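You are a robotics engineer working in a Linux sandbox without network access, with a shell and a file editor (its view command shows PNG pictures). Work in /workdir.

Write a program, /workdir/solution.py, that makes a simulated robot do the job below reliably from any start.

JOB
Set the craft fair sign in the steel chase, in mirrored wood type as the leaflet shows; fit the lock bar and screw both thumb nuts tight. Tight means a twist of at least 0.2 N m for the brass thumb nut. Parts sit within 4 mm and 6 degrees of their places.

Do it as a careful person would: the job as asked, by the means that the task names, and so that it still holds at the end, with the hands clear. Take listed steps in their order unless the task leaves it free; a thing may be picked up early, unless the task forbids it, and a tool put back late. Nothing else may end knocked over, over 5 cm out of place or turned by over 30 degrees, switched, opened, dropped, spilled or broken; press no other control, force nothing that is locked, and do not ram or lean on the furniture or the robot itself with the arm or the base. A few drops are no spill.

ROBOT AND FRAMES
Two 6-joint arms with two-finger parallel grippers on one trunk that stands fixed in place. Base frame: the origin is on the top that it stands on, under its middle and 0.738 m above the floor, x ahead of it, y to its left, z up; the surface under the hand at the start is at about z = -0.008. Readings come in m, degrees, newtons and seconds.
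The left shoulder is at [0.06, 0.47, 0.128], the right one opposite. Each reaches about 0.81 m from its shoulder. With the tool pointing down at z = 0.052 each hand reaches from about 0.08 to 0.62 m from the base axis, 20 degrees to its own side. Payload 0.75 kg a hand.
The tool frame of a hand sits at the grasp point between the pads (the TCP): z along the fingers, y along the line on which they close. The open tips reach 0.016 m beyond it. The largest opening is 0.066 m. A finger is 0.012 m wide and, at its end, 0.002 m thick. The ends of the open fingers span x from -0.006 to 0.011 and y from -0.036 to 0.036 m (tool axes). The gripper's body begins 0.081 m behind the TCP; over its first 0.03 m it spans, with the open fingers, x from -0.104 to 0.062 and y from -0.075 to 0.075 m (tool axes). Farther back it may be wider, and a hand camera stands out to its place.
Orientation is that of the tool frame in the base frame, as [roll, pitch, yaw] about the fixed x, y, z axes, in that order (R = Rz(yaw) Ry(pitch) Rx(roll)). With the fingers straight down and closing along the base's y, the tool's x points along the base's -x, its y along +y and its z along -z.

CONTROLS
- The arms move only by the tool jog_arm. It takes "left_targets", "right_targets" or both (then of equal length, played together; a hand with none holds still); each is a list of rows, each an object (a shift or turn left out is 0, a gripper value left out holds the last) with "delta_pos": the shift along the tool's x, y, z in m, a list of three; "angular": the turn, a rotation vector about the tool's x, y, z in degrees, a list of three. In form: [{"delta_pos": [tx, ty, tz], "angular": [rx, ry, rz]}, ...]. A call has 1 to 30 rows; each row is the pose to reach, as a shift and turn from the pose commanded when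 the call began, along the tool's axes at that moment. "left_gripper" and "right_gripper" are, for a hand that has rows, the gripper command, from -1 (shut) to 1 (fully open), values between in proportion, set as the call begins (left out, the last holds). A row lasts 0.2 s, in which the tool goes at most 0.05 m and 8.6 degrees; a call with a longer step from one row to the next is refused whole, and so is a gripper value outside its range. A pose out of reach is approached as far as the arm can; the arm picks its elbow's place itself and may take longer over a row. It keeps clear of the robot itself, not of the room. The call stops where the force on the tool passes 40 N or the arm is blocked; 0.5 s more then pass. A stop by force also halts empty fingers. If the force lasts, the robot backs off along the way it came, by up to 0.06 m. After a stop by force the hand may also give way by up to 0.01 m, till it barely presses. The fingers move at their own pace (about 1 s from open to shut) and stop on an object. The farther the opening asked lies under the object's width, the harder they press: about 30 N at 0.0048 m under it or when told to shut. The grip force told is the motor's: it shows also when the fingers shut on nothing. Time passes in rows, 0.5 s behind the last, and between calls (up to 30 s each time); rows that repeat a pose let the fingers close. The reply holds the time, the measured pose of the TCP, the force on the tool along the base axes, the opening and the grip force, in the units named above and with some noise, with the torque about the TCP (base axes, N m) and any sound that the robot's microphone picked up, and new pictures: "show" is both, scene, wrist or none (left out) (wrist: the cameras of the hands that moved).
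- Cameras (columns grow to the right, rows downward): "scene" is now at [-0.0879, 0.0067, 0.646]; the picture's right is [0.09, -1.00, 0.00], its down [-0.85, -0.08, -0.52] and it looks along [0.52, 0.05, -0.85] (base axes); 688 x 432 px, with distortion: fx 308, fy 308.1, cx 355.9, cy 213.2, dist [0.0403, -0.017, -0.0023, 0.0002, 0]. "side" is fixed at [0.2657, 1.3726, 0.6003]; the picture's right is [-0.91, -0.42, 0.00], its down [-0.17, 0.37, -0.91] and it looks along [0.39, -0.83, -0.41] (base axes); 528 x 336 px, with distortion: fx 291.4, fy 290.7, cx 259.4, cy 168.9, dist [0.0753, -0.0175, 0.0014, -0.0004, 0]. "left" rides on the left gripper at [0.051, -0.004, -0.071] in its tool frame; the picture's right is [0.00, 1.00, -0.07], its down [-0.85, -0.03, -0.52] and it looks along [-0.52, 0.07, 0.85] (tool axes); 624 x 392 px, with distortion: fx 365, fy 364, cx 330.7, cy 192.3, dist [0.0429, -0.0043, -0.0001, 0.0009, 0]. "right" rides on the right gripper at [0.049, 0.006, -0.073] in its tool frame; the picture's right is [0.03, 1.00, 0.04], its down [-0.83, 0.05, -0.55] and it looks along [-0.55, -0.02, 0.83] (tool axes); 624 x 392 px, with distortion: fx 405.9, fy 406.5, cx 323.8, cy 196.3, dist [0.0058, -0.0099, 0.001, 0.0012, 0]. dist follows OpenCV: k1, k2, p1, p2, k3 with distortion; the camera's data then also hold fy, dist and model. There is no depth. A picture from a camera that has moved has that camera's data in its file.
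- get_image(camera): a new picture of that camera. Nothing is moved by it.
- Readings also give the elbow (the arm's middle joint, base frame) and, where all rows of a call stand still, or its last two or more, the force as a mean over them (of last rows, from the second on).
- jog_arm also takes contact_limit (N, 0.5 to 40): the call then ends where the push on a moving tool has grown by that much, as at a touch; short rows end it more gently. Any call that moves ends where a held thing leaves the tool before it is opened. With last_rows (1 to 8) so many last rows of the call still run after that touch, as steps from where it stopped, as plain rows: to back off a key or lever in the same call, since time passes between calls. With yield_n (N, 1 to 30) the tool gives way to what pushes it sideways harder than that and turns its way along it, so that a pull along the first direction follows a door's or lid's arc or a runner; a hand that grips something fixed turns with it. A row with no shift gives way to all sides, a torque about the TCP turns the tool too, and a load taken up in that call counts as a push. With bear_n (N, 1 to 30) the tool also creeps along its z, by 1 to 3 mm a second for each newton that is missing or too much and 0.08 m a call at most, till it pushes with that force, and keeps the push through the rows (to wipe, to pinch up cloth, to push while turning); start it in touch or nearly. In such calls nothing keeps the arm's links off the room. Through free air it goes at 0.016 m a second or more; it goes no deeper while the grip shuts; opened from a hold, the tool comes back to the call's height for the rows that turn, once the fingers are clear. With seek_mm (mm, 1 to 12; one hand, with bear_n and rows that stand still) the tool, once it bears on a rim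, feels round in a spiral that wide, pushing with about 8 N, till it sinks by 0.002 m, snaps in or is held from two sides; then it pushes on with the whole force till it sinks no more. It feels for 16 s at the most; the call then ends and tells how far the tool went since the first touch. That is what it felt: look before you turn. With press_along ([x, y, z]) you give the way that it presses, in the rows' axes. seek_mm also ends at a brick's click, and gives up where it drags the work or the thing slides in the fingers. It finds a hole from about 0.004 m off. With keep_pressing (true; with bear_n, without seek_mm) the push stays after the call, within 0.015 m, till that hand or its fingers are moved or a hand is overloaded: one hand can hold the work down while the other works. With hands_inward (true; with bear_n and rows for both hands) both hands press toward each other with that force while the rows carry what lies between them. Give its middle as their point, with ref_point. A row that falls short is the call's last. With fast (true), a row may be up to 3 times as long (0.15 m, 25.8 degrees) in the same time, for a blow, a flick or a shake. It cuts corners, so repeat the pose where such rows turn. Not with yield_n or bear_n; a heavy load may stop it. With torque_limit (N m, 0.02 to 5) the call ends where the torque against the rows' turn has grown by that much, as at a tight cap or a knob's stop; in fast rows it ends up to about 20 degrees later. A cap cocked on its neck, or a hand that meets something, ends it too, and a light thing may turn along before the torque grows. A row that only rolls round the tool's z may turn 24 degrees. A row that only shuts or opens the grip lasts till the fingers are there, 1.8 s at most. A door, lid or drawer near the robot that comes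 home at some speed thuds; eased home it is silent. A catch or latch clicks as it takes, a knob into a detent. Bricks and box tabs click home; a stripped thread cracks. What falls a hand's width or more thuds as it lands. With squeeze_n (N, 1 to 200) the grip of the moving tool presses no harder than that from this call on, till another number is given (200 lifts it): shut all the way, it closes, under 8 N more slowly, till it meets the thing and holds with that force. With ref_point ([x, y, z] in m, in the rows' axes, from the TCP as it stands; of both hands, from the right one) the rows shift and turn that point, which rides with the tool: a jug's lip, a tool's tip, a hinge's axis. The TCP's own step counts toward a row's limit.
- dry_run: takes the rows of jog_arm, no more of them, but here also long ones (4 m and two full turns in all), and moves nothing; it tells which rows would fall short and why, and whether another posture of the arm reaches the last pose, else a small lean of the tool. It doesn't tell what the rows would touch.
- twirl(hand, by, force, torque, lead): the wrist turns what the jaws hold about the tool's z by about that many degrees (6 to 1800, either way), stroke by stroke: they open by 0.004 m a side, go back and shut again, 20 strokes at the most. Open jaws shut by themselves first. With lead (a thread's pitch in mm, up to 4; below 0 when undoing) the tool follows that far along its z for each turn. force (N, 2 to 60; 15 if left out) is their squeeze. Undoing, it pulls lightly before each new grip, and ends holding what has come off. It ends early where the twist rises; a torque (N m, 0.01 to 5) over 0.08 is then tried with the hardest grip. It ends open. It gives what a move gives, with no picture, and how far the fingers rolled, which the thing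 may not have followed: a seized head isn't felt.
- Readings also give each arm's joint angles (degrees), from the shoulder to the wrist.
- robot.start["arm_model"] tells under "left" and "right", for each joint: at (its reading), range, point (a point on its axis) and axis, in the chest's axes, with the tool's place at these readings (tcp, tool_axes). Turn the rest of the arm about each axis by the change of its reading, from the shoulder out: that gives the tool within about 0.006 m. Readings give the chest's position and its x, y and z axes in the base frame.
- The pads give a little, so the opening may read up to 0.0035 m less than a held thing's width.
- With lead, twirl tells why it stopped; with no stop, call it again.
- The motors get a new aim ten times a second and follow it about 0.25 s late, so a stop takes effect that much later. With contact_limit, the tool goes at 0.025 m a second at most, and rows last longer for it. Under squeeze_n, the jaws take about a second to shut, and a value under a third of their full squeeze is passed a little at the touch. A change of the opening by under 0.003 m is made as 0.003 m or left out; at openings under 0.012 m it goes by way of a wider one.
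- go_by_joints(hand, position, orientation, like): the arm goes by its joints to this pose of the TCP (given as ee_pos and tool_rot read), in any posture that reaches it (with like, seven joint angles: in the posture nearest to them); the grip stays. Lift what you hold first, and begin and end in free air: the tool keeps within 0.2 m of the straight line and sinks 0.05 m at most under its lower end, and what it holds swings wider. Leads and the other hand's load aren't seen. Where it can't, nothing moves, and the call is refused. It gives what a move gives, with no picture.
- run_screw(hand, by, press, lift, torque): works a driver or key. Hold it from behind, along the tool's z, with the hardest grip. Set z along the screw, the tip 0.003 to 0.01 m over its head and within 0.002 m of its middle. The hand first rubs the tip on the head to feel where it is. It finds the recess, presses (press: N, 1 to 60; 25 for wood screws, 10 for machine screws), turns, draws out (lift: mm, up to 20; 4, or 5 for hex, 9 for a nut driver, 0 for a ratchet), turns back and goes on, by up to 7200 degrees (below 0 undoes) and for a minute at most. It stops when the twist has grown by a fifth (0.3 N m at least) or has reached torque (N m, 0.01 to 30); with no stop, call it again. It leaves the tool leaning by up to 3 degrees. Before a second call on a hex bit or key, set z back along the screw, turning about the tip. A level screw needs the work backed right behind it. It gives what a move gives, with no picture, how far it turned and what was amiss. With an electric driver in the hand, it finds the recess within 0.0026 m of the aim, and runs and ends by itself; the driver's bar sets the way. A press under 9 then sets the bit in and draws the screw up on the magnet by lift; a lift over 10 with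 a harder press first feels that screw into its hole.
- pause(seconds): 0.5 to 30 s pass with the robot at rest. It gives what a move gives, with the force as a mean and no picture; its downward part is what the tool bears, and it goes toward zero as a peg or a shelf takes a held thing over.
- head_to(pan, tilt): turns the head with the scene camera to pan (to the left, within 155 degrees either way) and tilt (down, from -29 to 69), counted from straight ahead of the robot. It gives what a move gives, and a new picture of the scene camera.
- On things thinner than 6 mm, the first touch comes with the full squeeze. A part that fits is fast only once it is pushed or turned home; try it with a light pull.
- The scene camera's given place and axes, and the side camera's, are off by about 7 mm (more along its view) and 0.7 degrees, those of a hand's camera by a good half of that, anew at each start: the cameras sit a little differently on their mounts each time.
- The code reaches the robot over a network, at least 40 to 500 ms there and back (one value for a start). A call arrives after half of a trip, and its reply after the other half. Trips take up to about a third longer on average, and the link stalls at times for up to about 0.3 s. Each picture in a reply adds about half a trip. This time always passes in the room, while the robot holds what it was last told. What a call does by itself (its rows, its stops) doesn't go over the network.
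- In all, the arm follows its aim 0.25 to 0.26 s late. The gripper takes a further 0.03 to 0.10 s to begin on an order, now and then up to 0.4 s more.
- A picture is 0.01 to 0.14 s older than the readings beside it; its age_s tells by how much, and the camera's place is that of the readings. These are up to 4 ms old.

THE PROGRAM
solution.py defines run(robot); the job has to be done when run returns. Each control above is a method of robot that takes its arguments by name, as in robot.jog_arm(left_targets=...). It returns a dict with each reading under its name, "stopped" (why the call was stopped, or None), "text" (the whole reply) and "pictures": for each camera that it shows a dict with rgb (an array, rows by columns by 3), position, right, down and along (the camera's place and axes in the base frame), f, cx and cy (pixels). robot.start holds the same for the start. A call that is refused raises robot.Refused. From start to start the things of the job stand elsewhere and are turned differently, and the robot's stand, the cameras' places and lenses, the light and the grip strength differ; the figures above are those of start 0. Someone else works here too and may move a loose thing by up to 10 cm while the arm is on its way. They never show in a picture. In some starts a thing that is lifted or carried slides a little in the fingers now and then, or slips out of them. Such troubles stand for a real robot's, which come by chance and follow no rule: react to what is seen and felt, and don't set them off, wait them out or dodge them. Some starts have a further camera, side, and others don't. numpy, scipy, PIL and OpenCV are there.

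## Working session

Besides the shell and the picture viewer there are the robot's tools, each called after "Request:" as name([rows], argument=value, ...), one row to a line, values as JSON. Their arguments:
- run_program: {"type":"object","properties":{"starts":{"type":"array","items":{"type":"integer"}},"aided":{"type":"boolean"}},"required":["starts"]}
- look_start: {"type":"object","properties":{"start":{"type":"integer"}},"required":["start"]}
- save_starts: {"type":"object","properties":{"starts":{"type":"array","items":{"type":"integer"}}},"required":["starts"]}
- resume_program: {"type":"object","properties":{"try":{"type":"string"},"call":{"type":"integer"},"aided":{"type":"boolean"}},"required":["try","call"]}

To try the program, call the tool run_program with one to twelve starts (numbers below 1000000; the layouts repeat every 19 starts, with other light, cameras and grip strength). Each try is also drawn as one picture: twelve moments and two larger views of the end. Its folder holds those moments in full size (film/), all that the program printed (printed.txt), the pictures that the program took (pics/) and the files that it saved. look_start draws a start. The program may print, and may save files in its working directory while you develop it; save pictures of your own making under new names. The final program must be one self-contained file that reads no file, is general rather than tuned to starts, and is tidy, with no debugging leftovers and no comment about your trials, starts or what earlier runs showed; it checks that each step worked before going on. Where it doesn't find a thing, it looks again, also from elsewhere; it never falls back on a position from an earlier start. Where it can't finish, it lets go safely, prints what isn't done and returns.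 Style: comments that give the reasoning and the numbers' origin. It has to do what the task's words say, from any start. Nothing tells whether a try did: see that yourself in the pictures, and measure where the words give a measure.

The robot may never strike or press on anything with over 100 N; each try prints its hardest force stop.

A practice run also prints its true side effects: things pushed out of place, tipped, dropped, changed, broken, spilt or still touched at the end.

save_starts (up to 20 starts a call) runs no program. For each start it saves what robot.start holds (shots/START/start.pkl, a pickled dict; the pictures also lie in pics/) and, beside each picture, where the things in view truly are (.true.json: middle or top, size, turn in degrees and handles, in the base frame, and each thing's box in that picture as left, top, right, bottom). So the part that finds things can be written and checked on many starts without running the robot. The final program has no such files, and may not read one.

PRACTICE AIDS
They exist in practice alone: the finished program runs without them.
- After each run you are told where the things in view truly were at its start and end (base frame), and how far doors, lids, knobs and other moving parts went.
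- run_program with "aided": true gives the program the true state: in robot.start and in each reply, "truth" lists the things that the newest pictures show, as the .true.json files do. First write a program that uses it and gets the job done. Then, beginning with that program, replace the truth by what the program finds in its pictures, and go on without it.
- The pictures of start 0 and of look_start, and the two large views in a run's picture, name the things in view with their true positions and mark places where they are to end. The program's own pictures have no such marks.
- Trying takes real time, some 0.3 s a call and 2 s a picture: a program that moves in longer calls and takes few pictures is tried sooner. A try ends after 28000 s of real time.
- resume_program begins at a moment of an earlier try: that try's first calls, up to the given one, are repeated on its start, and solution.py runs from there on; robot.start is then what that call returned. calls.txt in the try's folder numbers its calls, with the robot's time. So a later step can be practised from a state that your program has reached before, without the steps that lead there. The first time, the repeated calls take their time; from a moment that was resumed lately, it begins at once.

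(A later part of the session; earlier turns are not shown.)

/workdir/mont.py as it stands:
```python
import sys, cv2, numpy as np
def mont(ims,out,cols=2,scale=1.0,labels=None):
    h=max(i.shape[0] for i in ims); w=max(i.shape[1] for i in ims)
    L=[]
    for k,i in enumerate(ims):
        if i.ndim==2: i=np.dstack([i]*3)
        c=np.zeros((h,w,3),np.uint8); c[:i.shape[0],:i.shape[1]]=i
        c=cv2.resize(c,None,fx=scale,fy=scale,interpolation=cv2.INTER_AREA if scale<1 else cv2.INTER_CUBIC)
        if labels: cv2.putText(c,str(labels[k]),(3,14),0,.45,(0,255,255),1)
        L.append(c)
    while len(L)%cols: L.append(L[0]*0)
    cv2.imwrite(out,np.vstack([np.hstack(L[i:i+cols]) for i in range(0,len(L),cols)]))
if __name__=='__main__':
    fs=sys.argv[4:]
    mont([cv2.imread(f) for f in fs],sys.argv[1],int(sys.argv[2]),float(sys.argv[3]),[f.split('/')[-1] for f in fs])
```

```bash
cd /workdir && ls && ls exp runs && cat exp/base0.py
```

```text
exp
lay.py
mont.py
pics
runs
shots
solution.py
src
start0
v
exp:
base0.py
e1.py
e2.py
e3.py
g0.py
measure_chase.py
measure_finger.py
t1.py
t2.py
t3.py
t4.py
t5.py

runs:
002_start0
003_start5
005_start0
005_start2
005_start5
006_start19
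007_start19
008_start10
008_start12
008_start15
008_start16
008_start6
008_start7
import numpy as np, pickle, time, cv2
from scipy.spatial.transform import Rotation as Rot
np.set_printoptions(precision=2,suppress=True,linewidth=200)
def rz(a): c,s=np.cos(a),np.sin(a); return np.array([[c,-s,0],[s,c,0],[0,0,1.]])
def ry(a): c,s=np.cos(a),np.sin(a); return np.array([[c,0,s],[0,1.,0],[-s,0,c]])
def T(R,p): M=np.eye(4); M[:3,:3]=R; M[:3,3]=p; return M
SIDE={'left':1,'right':-1}
UP=np.array([.05955,0,.3]); FORE=.3; HAND=.1997
def fk(h,q):
    s=-SIDE[h]; q=np.radians(q)
    R=rz(s*q[0])@ry(q[1]); p=np.array([.06,.47*SIDE[h],.128])+R@UP
    R=R@ry(q[2]); p=p+R[:,2]*FORE
    R=R@rz(s*q[3])@ry(q[4])@rz(s*q[5])
    return T(R,p+R[:,2]*HAND)
def ik(h,M):
    s=-SIDE[h]; w=M[:3,3]-M[:3,2]*HAND-np.array([.06,.47*SIDE[h],.128])
    a=np.arctan2(w[1],w[0]); r=np.hypot(w[0],w[1]); d=np.linalg.norm(w); L=np.linalg.norm(UP); o=np.arctan2(UP[0],UP[2])
    c=(d*d-L*L-FORE**2)/(2*L*FORE)
    if abs(c)>1: return None
    e=np.arccos(c); u=np.arctan2(r,w[2])-np.arctan2(FORE*np.sin(e),L+FORE*np.cos(e))
    q2=u-o; q3=e+o
    W=(rz(a)@ry(q2+q3)).T@M[:3,:3]
    return np.degrees([s*a,q2,q3,s*np.arctan2(W[1,2],W[0,2]),np.arccos(np.clip(W[2,2],-1,1)),s*np.arctan2(W[2,1],-W[2,0])])
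def down(p,yaw=0,pitch=0): return T(rz(np.radians(yaw))@ry(-np.radians(pitch))@np.diag([-1.,1,-1]),p)
def rpose(r,h): return T(Rot.from_euler('xyz',r[h+'_tool_rot'],degrees=True).as_matrix(),r[h+'_ee_pos'])
class B:
    def __init__(s,robot):
        s.robot=robot; s.r=robot.start; s.cmd={h:rpose(s.r,h) for h in SIDE}; s.log=[]
    def rows(s,h,Ms):
        I=np.linalg.inv(s.cmd[h]); s.cmd[h]=Ms[-1]
        return [dict(delta_pos=(I@M)[:3,3].tolist(),angular=Rot.from_matrix((I@M)[:3,:3]).as_rotvec(degrees=True).tolist()) for M in Ms]
    def line(s,h,M,n=None):
        A=s.cmd[h]; d=M[:3,3]-A[:3,3]; w=Rot.from_matrix(M[:3,:3]@A[:3,:3].T).as_rotvec()
        n=n or int(max(np.linalg.norm(d)/.04,np.degrees(np.linalg.norm(w))/8))+1
        return [T(Rot.from_rotvec(w*t).as_matrix()@A[:3,:3],A[:3,3]+d*t) for t in np.arange(1,n+1)/n]
    def path(s,h,Ms,tag='',**kw):
        s.r=r=s.robot.jog_arm(**{h+'_targets':s.rows(h,Ms)},**kw)
        s.log.append(dict(h=h,tag=tag,cmd=s.cmd[h],r=r))
        if r['stopped']: print('STOP',tag,r['stopped'])
        return r
    def move(s,h,M,tag='',hold=0,**kw): return s.path(h,s.line(h,M)+[M]*hold,tag,**kw)
    def save(s): pickle.dump((s.robot.start,s.log),open('log.pkl','wb'))
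```

```bash
cd /workdir && cat exp/g0.py exp/t3.py
```

```text
exec(open('exp/base0.py').read())
from mont import mont
from scipy.ndimage import map_coordinates
class View:
    def __init__(s,pic):
        s.K=np.array([[pic['f'],0,pic['cx']],[0,pic['fy'],pic['cy']],[0,0,1.]])
        s.rgb=cv2.undistort(pic['rgb'],s.K,np.array(pic['dist'])).astype(np.float32)
        R=np.c_[pic['right'],pic['down'],pic['along']]; U,_,V=np.linalg.svd(R)
        s.read=T(U@V,pic['position']); s.cam=s.read.copy()
    def rays(s,uv): return np.c_[(uv-s.K[:2,2])/np.diag(s.K)[:2],np.ones(len(uv))]
    def project(s,P,cam=None):
        cam=s.cam if cam is None else cam
        c=(P-cam[:3,3])@cam[:3,:3]; return c[:,:2]/np.maximum(c[:,2:],1e-3)*np.diag(s.K)[:2]+s.K[:2,2]
def ridges(v,sig=1.5):
    sm=cv2.GaussianBlur(v.rgb,(0,0),2.0)+2
    blue=(np.log(sm[...,2]/sm[...,0])>.25)&(sm[...,2]>25)&(sm[...,1]>sm[...,0])
    blue=cv2.erode(blue.astype(np.uint8),np.ones((9,9)),borderValue=0)>0
    v.blue=blue
    L=v.rgb@np.array([.4,.45,.15],np.float32)
    L=cv2.GaussianBlur(L,(0,0),sig); L=np.log(L+3)
    gx=cv2.Sobel(L,-1,1,0,scale=1/8);gy=cv2.Sobel(L,-1,0,1,scale=1/8)
    xx=cv2.Sobel(L,-1,2,0,scale=1/4);yy=cv2.Sobel(L,-1,0,2,scale=1/4);xy=cv2.Sobel(L,-1,1,1,scale=1/4)
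    a=cv2.GaussianBlur(xx-yy,(0,0),1);b=cv2.GaussianBlur(2*xy,(0,0),1)
    th=.5*np.arctan2(-b,-a); nx,ny=np.cos(th),np.sin(th)
    cur=xx*nx*nx+2*xy*nx*ny+yy*ny*ny
    t=-(gx*nx+gy*ny)/np.minimum(cur,-1e-9)
    noise=np.median(np.abs(cur[blue]))
    ok=blue&(cur<-3.5*noise)&(np.abs(t)<.6)
    n,lab,st,_=cv2.connectedComponentsWithStats(ok.astype(np.uint8))
    ok&=(np.maximum(st[:,2],st[:,3])>=12)[lab]
    y,x=np.nonzero(ok)
    return np.c_[x+t[ok]*nx[ok],y+t[ok]*ny[ok]],np.c_[-ny[ok],nx[ok]],-cur[ok]/noise
def load(run):
    st,log=pickle.load(open(f'runs/{run}/log.pkl','rb'))
    return st,log
from lay import things
from scipy.optimize import least_squares
def rv(w): return Rot.from_rotvec(w).as_matrix()
def nudge(M,x,piv):
    R=rv(x[3:6]); return T(R@M[:3,:3],R@(M[:3,3]-piv)+piv+x[:3])
def board_frame(s):
    for k in (s,s%19,s%19+19,s%19+38):
        try: b=[t for t in things(k) if 'board' in t['name']][0]; break
        except IndexError: pass
    return T(rz(np.radians(b['yaw']+90)),[*b['centre'][:2],b['foot_top_z'][1]])
PITCH=np.array([.05,.05])
def hit(rays,cam,z=0):
    d=rays@cam[:3,:3].T; t=(z-cam[2,3])/d[:,2]; return cam[:3,3]+d*t[:,None],t
def gridfit(v,Bd,tcp):
    I=np.linalg.inv(Bd); cam0=I@v.read; piv=(I@np.r_[tcp,1])[:3]
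    p,d,w=ridges(v)
    if len(p)<100: return None
    r=v.rays(p); r2=v.rays(p+d)
    P,_=hit(r,cam0);D=hit(r2,cam0)[0]-P
    ax=(np.abs(D[:,0])>np.abs(D[:,1])).astype(int); n=np.arange(len(p))
    sub=n[::max(1,len(n)//400)]
    best=(-1,)
    for a in np.radians(np.arange(-8,8.1,2)):
      for b in np.radians(np.arange(-8,8.1,2)):
        for c in np.radians(np.arange(-8,8.1,2)):
          cam=nudge(cam0,np.array([0,0,0,a,b,c]),piv)
          for dz in(-.015,-.0075,0,.0075,.015):
            u=hit(r[sub],cam,-dz)[0][np.arange(len(sub)),ax[sub]]
            e=np.exp(2j*np.pi*u/.05); s0,s1=e[ax[sub]==0].sum(),e[ax[sub]==1].sum()
            if abs(s0)+abs(s1)>best[0]: best=(abs(s0)+abs(s1),np.array([-np.angle(s0)/2/np.pi*.05,-np.angle(s1)/2/np.pi*.05,dz,a,b,c]))
    def res(x):
        P,t=hit(r,nudge(cam0,x,piv)); u=P[n,ax]; return (u-np.round(u/PITCH[ax])*PITCH[ax])/t*v.K[0,0]
    x=best[1]
    for sc in(5,1.,.4): x=least_squares(res,x,loss='cauchy',f_scale=sc).x
    e=res(x); v.cam=nudge(cam0,x,piv); v.pts=(r,ax,e)
    return x,np.mean(np.abs(e)<1),np.median(np.abs(e)),len(e)
def ortho(v,z,x0,x1,y0,y1,res=.001,F=np.eye(4)):
    X,Y=np.meshgrid(np.arange(x1,x0,-res),np.arange(y1,y0,-res),indexing='ij')
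    P=np.c_[X.ravel(),Y.ravel(),np.full(X.size,z)]@F[:3,:3].T+F[:3,3]
    uv=v.project(P).reshape(*X.shape,2).astype(np.float32)
    return cv2.remap(v.rgb,uv[...,0],uv[...,1],cv2.INTER_CUBIC)
def sample(img,uv):
    sh=uv.shape[:-1]; u=uv.reshape(sh[0],-1,2).astype(np.float32)
    return cv2.remap(img,u[...,0],u[...,1],cv2.INTER_LINEAR).reshape(*sh,-1)
def hidden(P,eye,boxes):
    out=np.zeros(len(P),bool); d=eye-P; d[np.abs(d)<1e-9]=1e-9
    for lo,hi in boxes:
        a=(np.array(lo)+2e-4-P)/d;b=(np.array(hi)-2e-4-P)/d
        t0=np.minimum(a,b).max(1);t1=np.maximum(a,b).min(1)
        out|=(t1>np.maximum(t0,0))
    return out
def fmask(v):
    if not hasattr(v,'fm'):
        d=(cv2.GaussianBlur(v.rgb,(0,0),1.5).max(2)<24).astype(np.uint8)
        d=cv2.morphologyEx(d,cv2.MORPH_OPEN,np.ones((5,5)));d[:110]=0
        n,lab=cv2.connectedComponents(d); m=np.isin(lab,[k for k in(lab[-20,20],lab[-20,-20],lab[-10,120],lab[-10,-100]) if k])
        m|=v.rgb.max(2)==0; m[[0,-1]]=1;m[:,[0,-1]]=1
        v.fm=cv2.dilate(m.astype(np.uint8),np.ones((17,17)))
    return v.fm
def edges(v,P,D,r):
    uv=v.project(P); t=v.project(P+D*1e-4)-uv; t/=np.linalg.norm(t,axis=1,keepdims=True)+1e-12; n=t[:,::-1]*[1,-1]
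    s=np.arange(-r-1,r+1.01,.5)
    pr=np.mean([sample(v.rgb,uv[:,None]+k*t[:,None]+s[:,None]*n[:,None]) for k in(-2,-1,0,1,2)],0)
    from scipy.ndimage import gaussian_filter1d
    g=np.linalg.norm(gaussian_filter1d(pr,1.6,axis=1,order=1,mode='nearest'),axis=2)*2
    k=np.argmax((g*np.exp(-.5*(s/r)**2))[:,1:-1]*((g[:,1:-1]>=g[:,2:])&(g[:,1:-1]>=g[:,:-2])),1)+1; i=np.arange(len(P))
    a,b,c=g[i,k-1],g[i,k],g[i,k+1]
    off=s[k]+.25*np.clip((a-c)/(a-2*b+c-1e-6),-1,1)
    ok=(b>1.5)&(sample(1-fmask(v),uv[:,None])[:,0,0]>0)
    return uv+n*off[:,None],n,ok*np.minimum(b/6,1)
def fit(views,model,x,rs=(8,4,2),free=None):
    x=np.array(x,float); free=np.arange(len(x)) if free is None else np.array(free)
    for r in rs:
        obs=[]
        for v in views:
            P,D,vis=model(x,v); q,n,w=edges(v,P,D,r); obs.append((q,n,w*vis))
        def res(y):
            z=x.copy();z[free]=y
            return np.concatenate([(((v.project(model(z,v)[0])-q)*n).sum(1)*w)[w>0] for v,(q,n,w) in zip(views,obs)]+[(y-x[free])*20])
        o=least_squares(res,x[free],loss='cauchy',f_scale=r/4,x_scale=1e-3); x[free]=o.x
    return x,np.median(np.abs(o.fun))
def segs(S):
    P=[];D=[]
    for a,b,n in S:
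        a,b=np.array(a,float),np.array(b,float);t=(np.arange(n)+1)/(n+1);P.append(a+t[:,None]*(b-a));D.append(np.tile((b-a)/np.linalg.norm(b-a),(n,1)))
    return np.vstack(P),np.vstack(D)
def app(F,P): return P@F[:3,:3].T+F[:3,3]
def getviews(run,s,tags):
    import os
    f=f'v/cache_{run}.pkl'; C=pickle.load(open(f,'rb')) if os.path.exists(f) else {}
    st,log=load(run);Bd=board_frame(s);out=[]
    for i,l in enumerate(log):
        if l['tag'] in tags and l['r'].get('pictures'):
            h=l['h'];v=View(l['r']['pictures'][h]);v.l=l
            if i not in C: C[i]=v.cam if gridfit(v,Bd,l['r'][h+'_ee_pos']) else None
            if C[i] is not None: v.cam=C[i]; out.append(v)
    pickle.dump(C,open(f,'wb'));return out
def draw(v,P,k=2,gain=1.6):
    im=cv2.resize(np.clip(v.rgb*gain,0,255).astype(np.uint8)[...,::-1],None,fx=k,fy=k,interpolation=cv2.INTER_CUBIC)
    for u in (v.project(P)+.5)*k:
        if 0<=u[0]<im.shape[1] and 0<=u[1]<im.shape[0]: im[int(u[1]),int(u[0])]=(0,0,255)
    return im
def crop(v,im,P,r,k=2):
    u=(v.project(np.array([P]))[0]*k); return cv2.getRectSubPix(im,(2*r,2*r),(int(u[0])+.5,int(u[1])+.5))
exec(open('exp/g0.py').read())
def frames(h,q):
    s=-SIDE[h]; q=np.radians(q); p=np.array([.06,.47*SIDE[h],.128]);A=[];P=[]
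    A.append([0,0,s]);P.append(p); R=rz(s*q[0]); A.append(R[:,1]);P.append(p)
    R=R@ry(q[1]); p=p+R@UP; A.append(R[:,1]);P.append(p)
    R=R@ry(q[2]); p=p+R[:,2]*FORE; A.append(s*R[:,2]);P.append(p)
    R=R@rz(s*q[3]);A.append(R[:,1]);P.append(p);R=R@ry(q[4]);A.append(s*R[:,2]);P.append(p)
    return np.array(A),np.array(P),p+R[:,2]*HAND
def skew(v): return np.array([[0,-v[2],v[1]],[v[2],0,-v[0]],[-v[1],v[0],0]])
def feats(h,M,cam):
    A,P,t=frames(h,ik(h,M)); J=np.vstack([np.cross(A,t-P).T,A.T])
    ms=[(.8,(P[1]+P[2])/2,1),(.8,(P[2]+P[3])/2,2),(.8,P[3]+.4*(t-P[3]),4)]
    tau=np.array([sum(m*np.cross(c-P[j],[0,0,-9.81])@A[j] for m,c,k in ms if j<=k) for j in range(6)])
    R=M[:3,:3]
    Jc=np.block([[R,-skew(t-cam)@R],[np.zeros((3,3)),R]]); Jb=np.block([[np.eye(3),-skew(t-[.35,.1,0])],[np.zeros((3,3)),np.eye(3)]])
    return np.hstack([J*.04,(J*tau)[:,1:5]*[.002,.004,.01,.01],Jc*np.repeat([.003,.005],3),Jb*[.001,.001,.001,1e-4,1e-4,.005]])
for run,s in(('007_start19',19),('005_start0',0),('005_start2',2),('005_start5',5)):
  Bd=board_frame(s)
  for h in SIDE:
    V=[v for v in getviews(run,s,('glyph','nut','chase','other','f0','survey','close')) if v.l['h']==h]
    Y=[];H=[];Q=[]
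    for v in V:
        M=rpose(v.l['r'],h)
        if ik(h,M) is None or v.l['r'][h+'_joint angles'][3]<20: continue
        Mt=Bd@v.cam@np.linalg.inv(v.read)@M; Q.append(ik(h,M))
        Y.append(np.r_[(Mt-M)[:3,3],Rot.from_matrix(Mt[:3,:3]@M[:3,:3].T).as_rotvec()]);H.append(feats(h,M,v.read[:3,3]))
    w=np.tile(1/np.repeat([.0003,.002],3),len(Y));y=np.concatenate(Y);A=np.vstack(H)
    x=np.linalg.solve((A.T*w*w)@A+np.eye(A.shape[1]),(A.T*w*w)@y); r=(y-A@x).reshape(-1,6)*np.repeat([1000,57.3],3)
    print(run,h,len(Y),r.std(0),'dq',x[:6]*.04*57.3,'flex',x[6:10],'cam',x[10:13]*3,x[13:16]*.005*57.3)
    if s==19 and h=='left':
        for a,b in zip(Q,r): print('  ',np.round(a),b)
```

```bash
cd /workdir && cat exp/measure_finger.py exp/measure_chase.py exp/e3.py lay.py mont.py
```

```text
exec(open('exp/g0.py').read())
import os
from scipy.ndimage import gaussian_filter1d
G=[]
def mk(r,h):
    v=View(r['pictures'][h]); v.w=r[h+'_width']; v.cam=np.linalg.inv(rpose(r,h))@v.read; v.c0=v.cam.copy(); return v
for s in sorted(map(int,os.listdir('shots'))):
    r=pickle.load(open(f'shots/{s}/start.pkl','rb'))
    for h in SIDE: G.append([mk(r,h)]); G[-1][0].s=(s,h)
for s in(0,2,5):
    st,log=load(f'005_start{s}')
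    for h in SIDE:
        g=[g for g in G if g[0].s==(s,h)][0]; g+=[mk(l['r'],h) for l in log if l['tag']=='finger' and l['h']==h][:4]; print([v.w for v in g])
def model(m,w):
    xa,xb,z,y0,t,ix,iy,ox,oy=m; S=[]
    for s in(1,-1):
        y=w/2+y0; L=[((xa+ox*.03,s*(y+t+oy*.03),z-.03),(xa,s*(y+t),z),20),((xa,s*y,z),(xb,s*y,z),8),((xb,s*y,z),(xb-ix*.04,s*(y+iy*.04),z-.04),24)]
        S+=[(a,b,n) if s>0 else (b,a,n) for a,b,n in L]
    return segs(S)
def fedges(v,P,D,r):
    uv=v.project(P); t=v.project(P+D*1e-4)-uv; t/=np.linalg.norm(t,axis=1,keepdims=True); n=t[:,::-1]*[-1,1]
    s=np.arange(-r-4,r+4.01,.5)
    pr=np.mean([sample(v.rgb,uv[:,None]+k*t[:,None]+s[:,None]*n[:,None]) for k in(-1,0,1)],0).mean(2)
    g=gaussian_filter1d(pr,1.6,axis=1,order=1,mode='nearest')
    sc=(np.minimum(g[:,7:-7],4)/(pr[:,:-14]+4)**2)*((g[:,7:-7]>=g[:,8:-6])&(g[:,7:-7]>=g[:,6:-8]))*(pr[:,:-14]>0)
    k=sc.argmax(1)+7;i=np.arange(len(P));a,b,c=g[i,k-1],g[i,k],g[i,k+1]
    off=s[k]+.25*np.clip((a-c)/(a-2*b+c-1e-6),-1,1);q=uv+n*off[:,None]
    return q,n,(b>1)&(q[:,0]>12)&(q[:,0]<610)&(q[:,1]<380)
def setc(g,x):
    for v in g: v.cam=nudge(v.c0,x,v.c0[:3,3])
def res(g,m,x,obs):
    setc(g,x); return np.concatenate([((v.project(model(m,v.w)[0])-q)*n).sum(1)[w] for v,(q,n,w) in zip(g,obs)])
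SIG=np.repeat([.003,.005],3)
m=np.array([.006,-.006,.016,0,.001,.2,0,.2,.3]);X=np.zeros((len(G),6))
for r in(40,30,20,12,8,5,3,3,3):
    O=[]
    for g,x in zip(G,X): setc(g,x); O.append([fedges(v,*model(m,v.w),r) for v in g])
    for it in range(4):
        N=9+6*len(G);H=np.zeros((N,N));b=np.zeros(N);E=[]
        for k,(g,o) in enumerate(zip(G,O)):
            p=np.r_[m,X[k]];f=lambda p:res(g,p[:9],p[9:],o);e=f(p);J=np.array([(f(p+d)-e)/1e-6 for d in np.eye(15)*1e-6]).T
            w=1/(1+(e/(r/6))**2)/(r/3)**2;ix=np.r_[:9,9+6*k:15+6*k];H[np.ix_(ix,ix)]+=(J.T*w)@J;b[ix]-=(J.T*w)@e
            H[ix[9:],ix[9:]]+=1/SIG**2;b[ix[9:]]-=X[k]/SIG**2;E.append(np.median(np.abs(e)))
        H[range(9),range(9)]+=np.r_[[1e5]*5,[100]*4];d=np.linalg.solve(H,b);m+=d[:9];X+=d[9:].reshape(-1,6)
    print(r,m[:5]*1000,np.round(m[5:]*100,1),np.median(E),np.max(E))
print(X.std(0)*np.repeat([1000,57.3],3),np.abs(X).max(0)*np.repeat([1000,57.3],3))
for g,x in zip(G,X):
    if g[0].s[0]==19: print(g[0].s,x*np.repeat([1000,57.3],3))
exec(open('exp/g0.py').read())
V=getviews('007_start19',19,('chase','seeother','other'))+getviews('005_start0',0,('close',))
def chase(x,v):
    X,Y,a,L,W,hp,hr,wr,Ls,we=x; F=T(rz(a),[X,Y,0]); l,w=L/2,W/2; xr=w-wr; xe=xr-we
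    S=[((-w,-l,hp),(-w,l,hp),80),((w,-l,hr),(w,l,hr),80),((xr,-Ls/2,hr),(xr,Ls/2,hr),60),((xr,-Ls/2,hp),(xr,Ls/2,hp),30)]
    B=[((-w,-l,0),(w,l,hp)),((xr,-l,0),(w,l,hr)),((xe,Ls/2,0),(w,l,hr)),((xe,-l,0),(w,-Ls/2,hr))]
    for s in(1,-1): S+=[((-w,s*l,hp),(xe,s*l,hp),12),((xe,s*l,hr),(w,s*l,hr),16),((xe,s*l,hr),(xe,s*Ls/2,hr),16),((xe,s*Ls/2,hr),(xr,s*Ls/2,hr),12)]
    P,D=segs(S); return app(F,P),D@F[:3,:3].T,~hidden(P,app(np.linalg.inv(F),v.cam[:3,3]),B)
Bd=board_frame(0);I=np.linalg.inv(Bd); c=app(I,np.array([.293,.107,0]))
x0=[c[0],c[1],np.radians(-2),.359,.079,.006,.015,.013,.245,.033]
for sub in(V,V[:8]+V[-5:-2],V[8:14]+V[-2:]):
    x,e=fit(sub,chase,x0,(6,4,2,2)); print(x*1000,e)
    if sub is V: x0=x
x=x0;F=T(rz(x[2]),[x[0],x[1],0])
a=np.linspace(0,2*np.pi,24,endpoint=False);ring=np.c_[np.cos(a),np.sin(a),0*a];tang=np.c_[-np.sin(a),np.cos(a),0*a]
def stud(y,v):
    c=app(F,np.array([y[0],y[1],0])); d=v.cam[:3,3]-c; n=np.array([-d[1],d[0],0]);n/=np.linalg.norm(n)
    P,D=segs([(c+s*n*y[2]+[0,0,.008],c+s*n*y[2]+[0,0,.029],14) for s in(1,-1)])
    return P,D,np.ones(len(P))
ims=[]
for s in(1,-1):
    y,e=fit(V,stud,[-.024,s*.161,.003],(3,2,2,2));print('stud',y*1000,e)
    for v in (V[:8] if s>0 else V[8:14]+V[15:16]):
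        c=app(F,np.array([y[0],y[1],0]))
        ims.append(crop(v,draw(v,np.vstack([chase(x,v)[0],c+ring*y[2]+[0,0,.0305],c+ring*y[2]+[0,0,x[5]]]),2),c+[.005,0,.018],140))
mont(ims,'v/a.png',5,1)
def bar(x,v):
    X,Y,a,L,W,h,d,r=x;F=T(rz(a),[X,Y,0]); l,w=L/2,W/2
    P,D=segs([((s*w,-l,h),(s*w,l,h),80) for s in(1,-1)]+[((-w,s*l,h),(w,s*l,h),10) for s in(1,-1)])
    P=np.vstack([P]+[ring*r+[0,s*d,h] for s in(1,-1)]);D=np.vstack([D,tang,tang])
    return app(F,P),D@F[:3,:3].T,np.ones(len(P))
c=app(I,np.array([.205,.084,0]))
print('bar',fit(V,bar,[c[0],c[1],np.radians(1),.356,.021,.011,.162,.0033],(6,4,2,2))[0]*1000)
def nut(x,v): return np.vstack([ring*x[3]+x[:3],ring*x[4]+x[:3]]),np.vstack([tang,tang]),np.ones(48)
c=app(I,np.array([.452,.265,0]))
print('nut',fit(getviews('007_start19',19,('nut',))+getviews('007_start19',19,('glyph',))[5:6],nut,[c[0],c[1],.015,.0115,.003],(6,4,2,2))[0]*1000)
def run(robot):
    b=B(robot)
    try: go(robot,b)
    finally: b.save()
LO=np.array([-170,-60,28,-120,20,-168]);HI=np.array([170,66,150,120,120,168])
def go(robot,b):
    TR={}
    def jm(h,q,tag,n=None,**kw):
        q0=ik(h,b.cmd[h]); S=[fk(h,q0+(q-q0)*t) for t in np.linspace(0,1,21)]
        d=max(max(np.linalg.norm((B_-A)[:3,3])/.045,Rot.from_matrix(B_[:3,:3]@A[:3,:3].T).magnitude()/.14) for A,B_ in zip(S,S[1:]))*20
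        n=n or int(d*1.5)+3; t=np.arange(1,n+1)/n; Ms=[fk(h,q0+(q-q0)*u) for u in t*t*(3-2*t)]
        while len(Ms)>30: b.path(h,Ms[:20]); Ms=Ms[20:]
        r=b.path(h,Ms,tag,**kw)
        for t in r.get('truth',[]):
            if t.get('tilt',0)>5 and 'block' in t['name']: TR[t['name']]=t
    def look(h,P,dist,tag,az=None,el=12,row=-.25):
        p=robot.start['pictures'][h]; M0=rpose(robot.start,h)
        C=np.linalg.inv(M0)@T(np.c_[p['right'],p['down'],p['along']],p['position']); best=(1e9,None); q0=ik(h,b.cmd[h])
        for yaw in range(-180,180,15):
          for pitch in(-20,-10,0,10,20):
            M=down([0,0,0],yaw,pitch); ray=np.array([0,row,1.]);ray/=np.linalg.norm(ray); c=(M@C@np.r_[ray*dist,1])[:3]
            M[:3,3]=np.array(P)-c; q=ik(h,M)
            if q is None or (q<LO).any() or (q>HI).any() or M[2,3]<.075 or np.hypot(M[0,3]-.06,M[1,3]-.47*SIDE[h])<.17: continue
            e=-(M@C)[:3,:3]@ray
            cost=abs(np.degrees(np.arccos(e[2]))-el)+np.abs(q-q0).max()*.02
            if az is not None: cost+=np.degrees(np.arccos(np.clip(e[:2]@[np.cos(np.radians(az)),np.sin(np.radians(az))]/np.linalg.norm(e[:2]),-1,1)))
            else: cost+=abs(np.sin(np.radians(yaw)))*15
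            if cost<best[0]: best=(cost,q)
        if best[0]<40: jm(h,best[1],tag,show='wrist')
    rng=np.random.default_rng(1)
    for h in SIDE:
        M=down([.3,.4*SIDE[h],.25]); b.r=robot.go_by_joints(hand=h,position=M[:3,3].tolist(),orientation=[180,0,180]); b.cmd[h]=M; b.log.append(dict(h=h,tag='gbj',cmd=M,r=b.r))
    for h,ys in(('left',(.5,.3,.1)),('right',(-.28,-.08))):
        for k,y in enumerate(ys):
            for x in (.17,.3,.43)[::1 if k%2==0 else -1]: look(h,[x+(.03 if y>.4 else 0),y,.01],.27,'survey')
        for t in list(TR.values()):
            if t['centre'][1]*SIDE[h]>0:
                look(h,t['centre'],.16,'tilted')
                for az in(0,90,180,270): look(h,t['centre'],.26,'oblique',az,45,.2)
        for k in range(7):
            r=rng.uniform(.2,.55);a=rng.uniform(.4,1.1); M=down([.06+r*np.cos(a),SIDE[h]*(.47-r*np.sin(a)),.12],rng.uniform(-60,60),0); M[0,3]=min(M[0,3],.42); q=ik(h,M)
            if q is None: continue
            jm(h,q,'big'); s=rng.choice([-1,1],6)
            jm(h,q+s*2.5,'fr',4);jm(h,q,'fr',4)
        if h=='left': jm(h,ik(h,down([.36,.15,.2],0,40)),'leaflet',show='wrist')
        jm(h,ik(h,down([.3,.4*SIDE[h],.25])),'big')
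import json, glob, numpy as np, cv2
def things(s):
    out=[]
    for f in glob.glob(f'shots/{s}/pics/*.true.json'):
        for t in json.load(open(f))['things']:
            if not any(t['name']==o['name'] and t.get('centre')==o.get('centre') for o in out): out.append(t)
    return out
if __name__=='__main__':
    ims=[]
    for s in range(20):
        T=things(s)
        im=np.full((330,600,3),255,np.uint8)
        def P(x,y): return (int(300-y*450),int(325-x*450+10))
        line=f'{s} n={len(T)} '
        for t in T:
            if 'size' not in t: print(t); continue
            c=t['centre'];a=np.radians(t.get('yaw',0));sx,sy=t['size'][:2]
            pts=[P(c[0]+np.cos(a)*i*sx/2-np.sin(a)*j*sy/2,c[1]+np.sin(a)*i*sx/2+np.cos(a)*j*sy/2) for i,j in((1,1),(1,-1),(-1,-1),(-1,1))]
            cv2.polylines(im,[np.array(pts)],True,(0,0,255) if t.get('tilt',0)>2 else (0,0,0),1)
            if 'block' in t['name']: cv2.putText(im,t['name'].split()[1][0].upper() if 'letter' in t['name'] else '*',(P(*c[:2])[0]-4,P(*c[:2])[1]+4),0,.35,(255,0,0))
            if t['name'] in('steel type chase','lock bar') : line+=f"{t['name'][:4]} {c} {t['size']} {t['yaw']} {t['foot_top_z']}| "
            if t['name']=='flower block': line+=f"fl {t['size']} "
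            if t.get('tilt',0)>0: line+=f"\n     TILT {t['name']} {t['tilt']} {c} {t['size']} {t['foot_top_z']} "
        for y in(.47,-.47): cv2.circle(im,P(.06,y),int(.06*450),(0,150,0))
        cv2.putText(im,str(s),(10,30),0,1,(255,0,0),2)
        print(line)
        ims.append(im)
    cv2.imwrite('v/lay.png',np.vstack([np.hstack(ims[i:i+3]) for i in range(0,18,3)]+[np.hstack(ims[18:20]+[ims[0]*0])]))
    print(set(t['name'] for s in range(20) for t in things(s)))
import sys, cv2, numpy as np
def mont(ims,out,cols=2,scale=1.0,labels=None):
    h=max(i.shape[0] for i in ims); w=max(i.shape[1] for i in ims)
    L=[]
    for k,i in enumerate(ims):
        if i.ndim==2: i=np.dstack([i]*3)
        c=np.zeros((h,w,3),np.uint8); c[:i.shape[0],:i.shape[1]]=i
        c=cv2.resize(c,None,fx=scale,fy=scale,interpolation=cv2.INTER_AREA if scale<1 else cv2.INTER_CUBIC)
        if labels: cv2.putText(c,str(labels[k]),(3,14),0,.45,(0,255,255),1)
        L.append(c)
    while len(L)%cols: L.append(L[0]*0)
    cv2.imwrite(out,np.vstack([np.hstack(L[i:i+cols]) for i in range(0,len(L),cols)]))
if __name__=='__main__':
    fs=sys.argv[4:]
    mont([cv2.imread(f) for f in fs],sys.argv[1],int(sys.argv[2]),float(sys.argv[3]),[f.split('/')[-1] for f in fs])
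```

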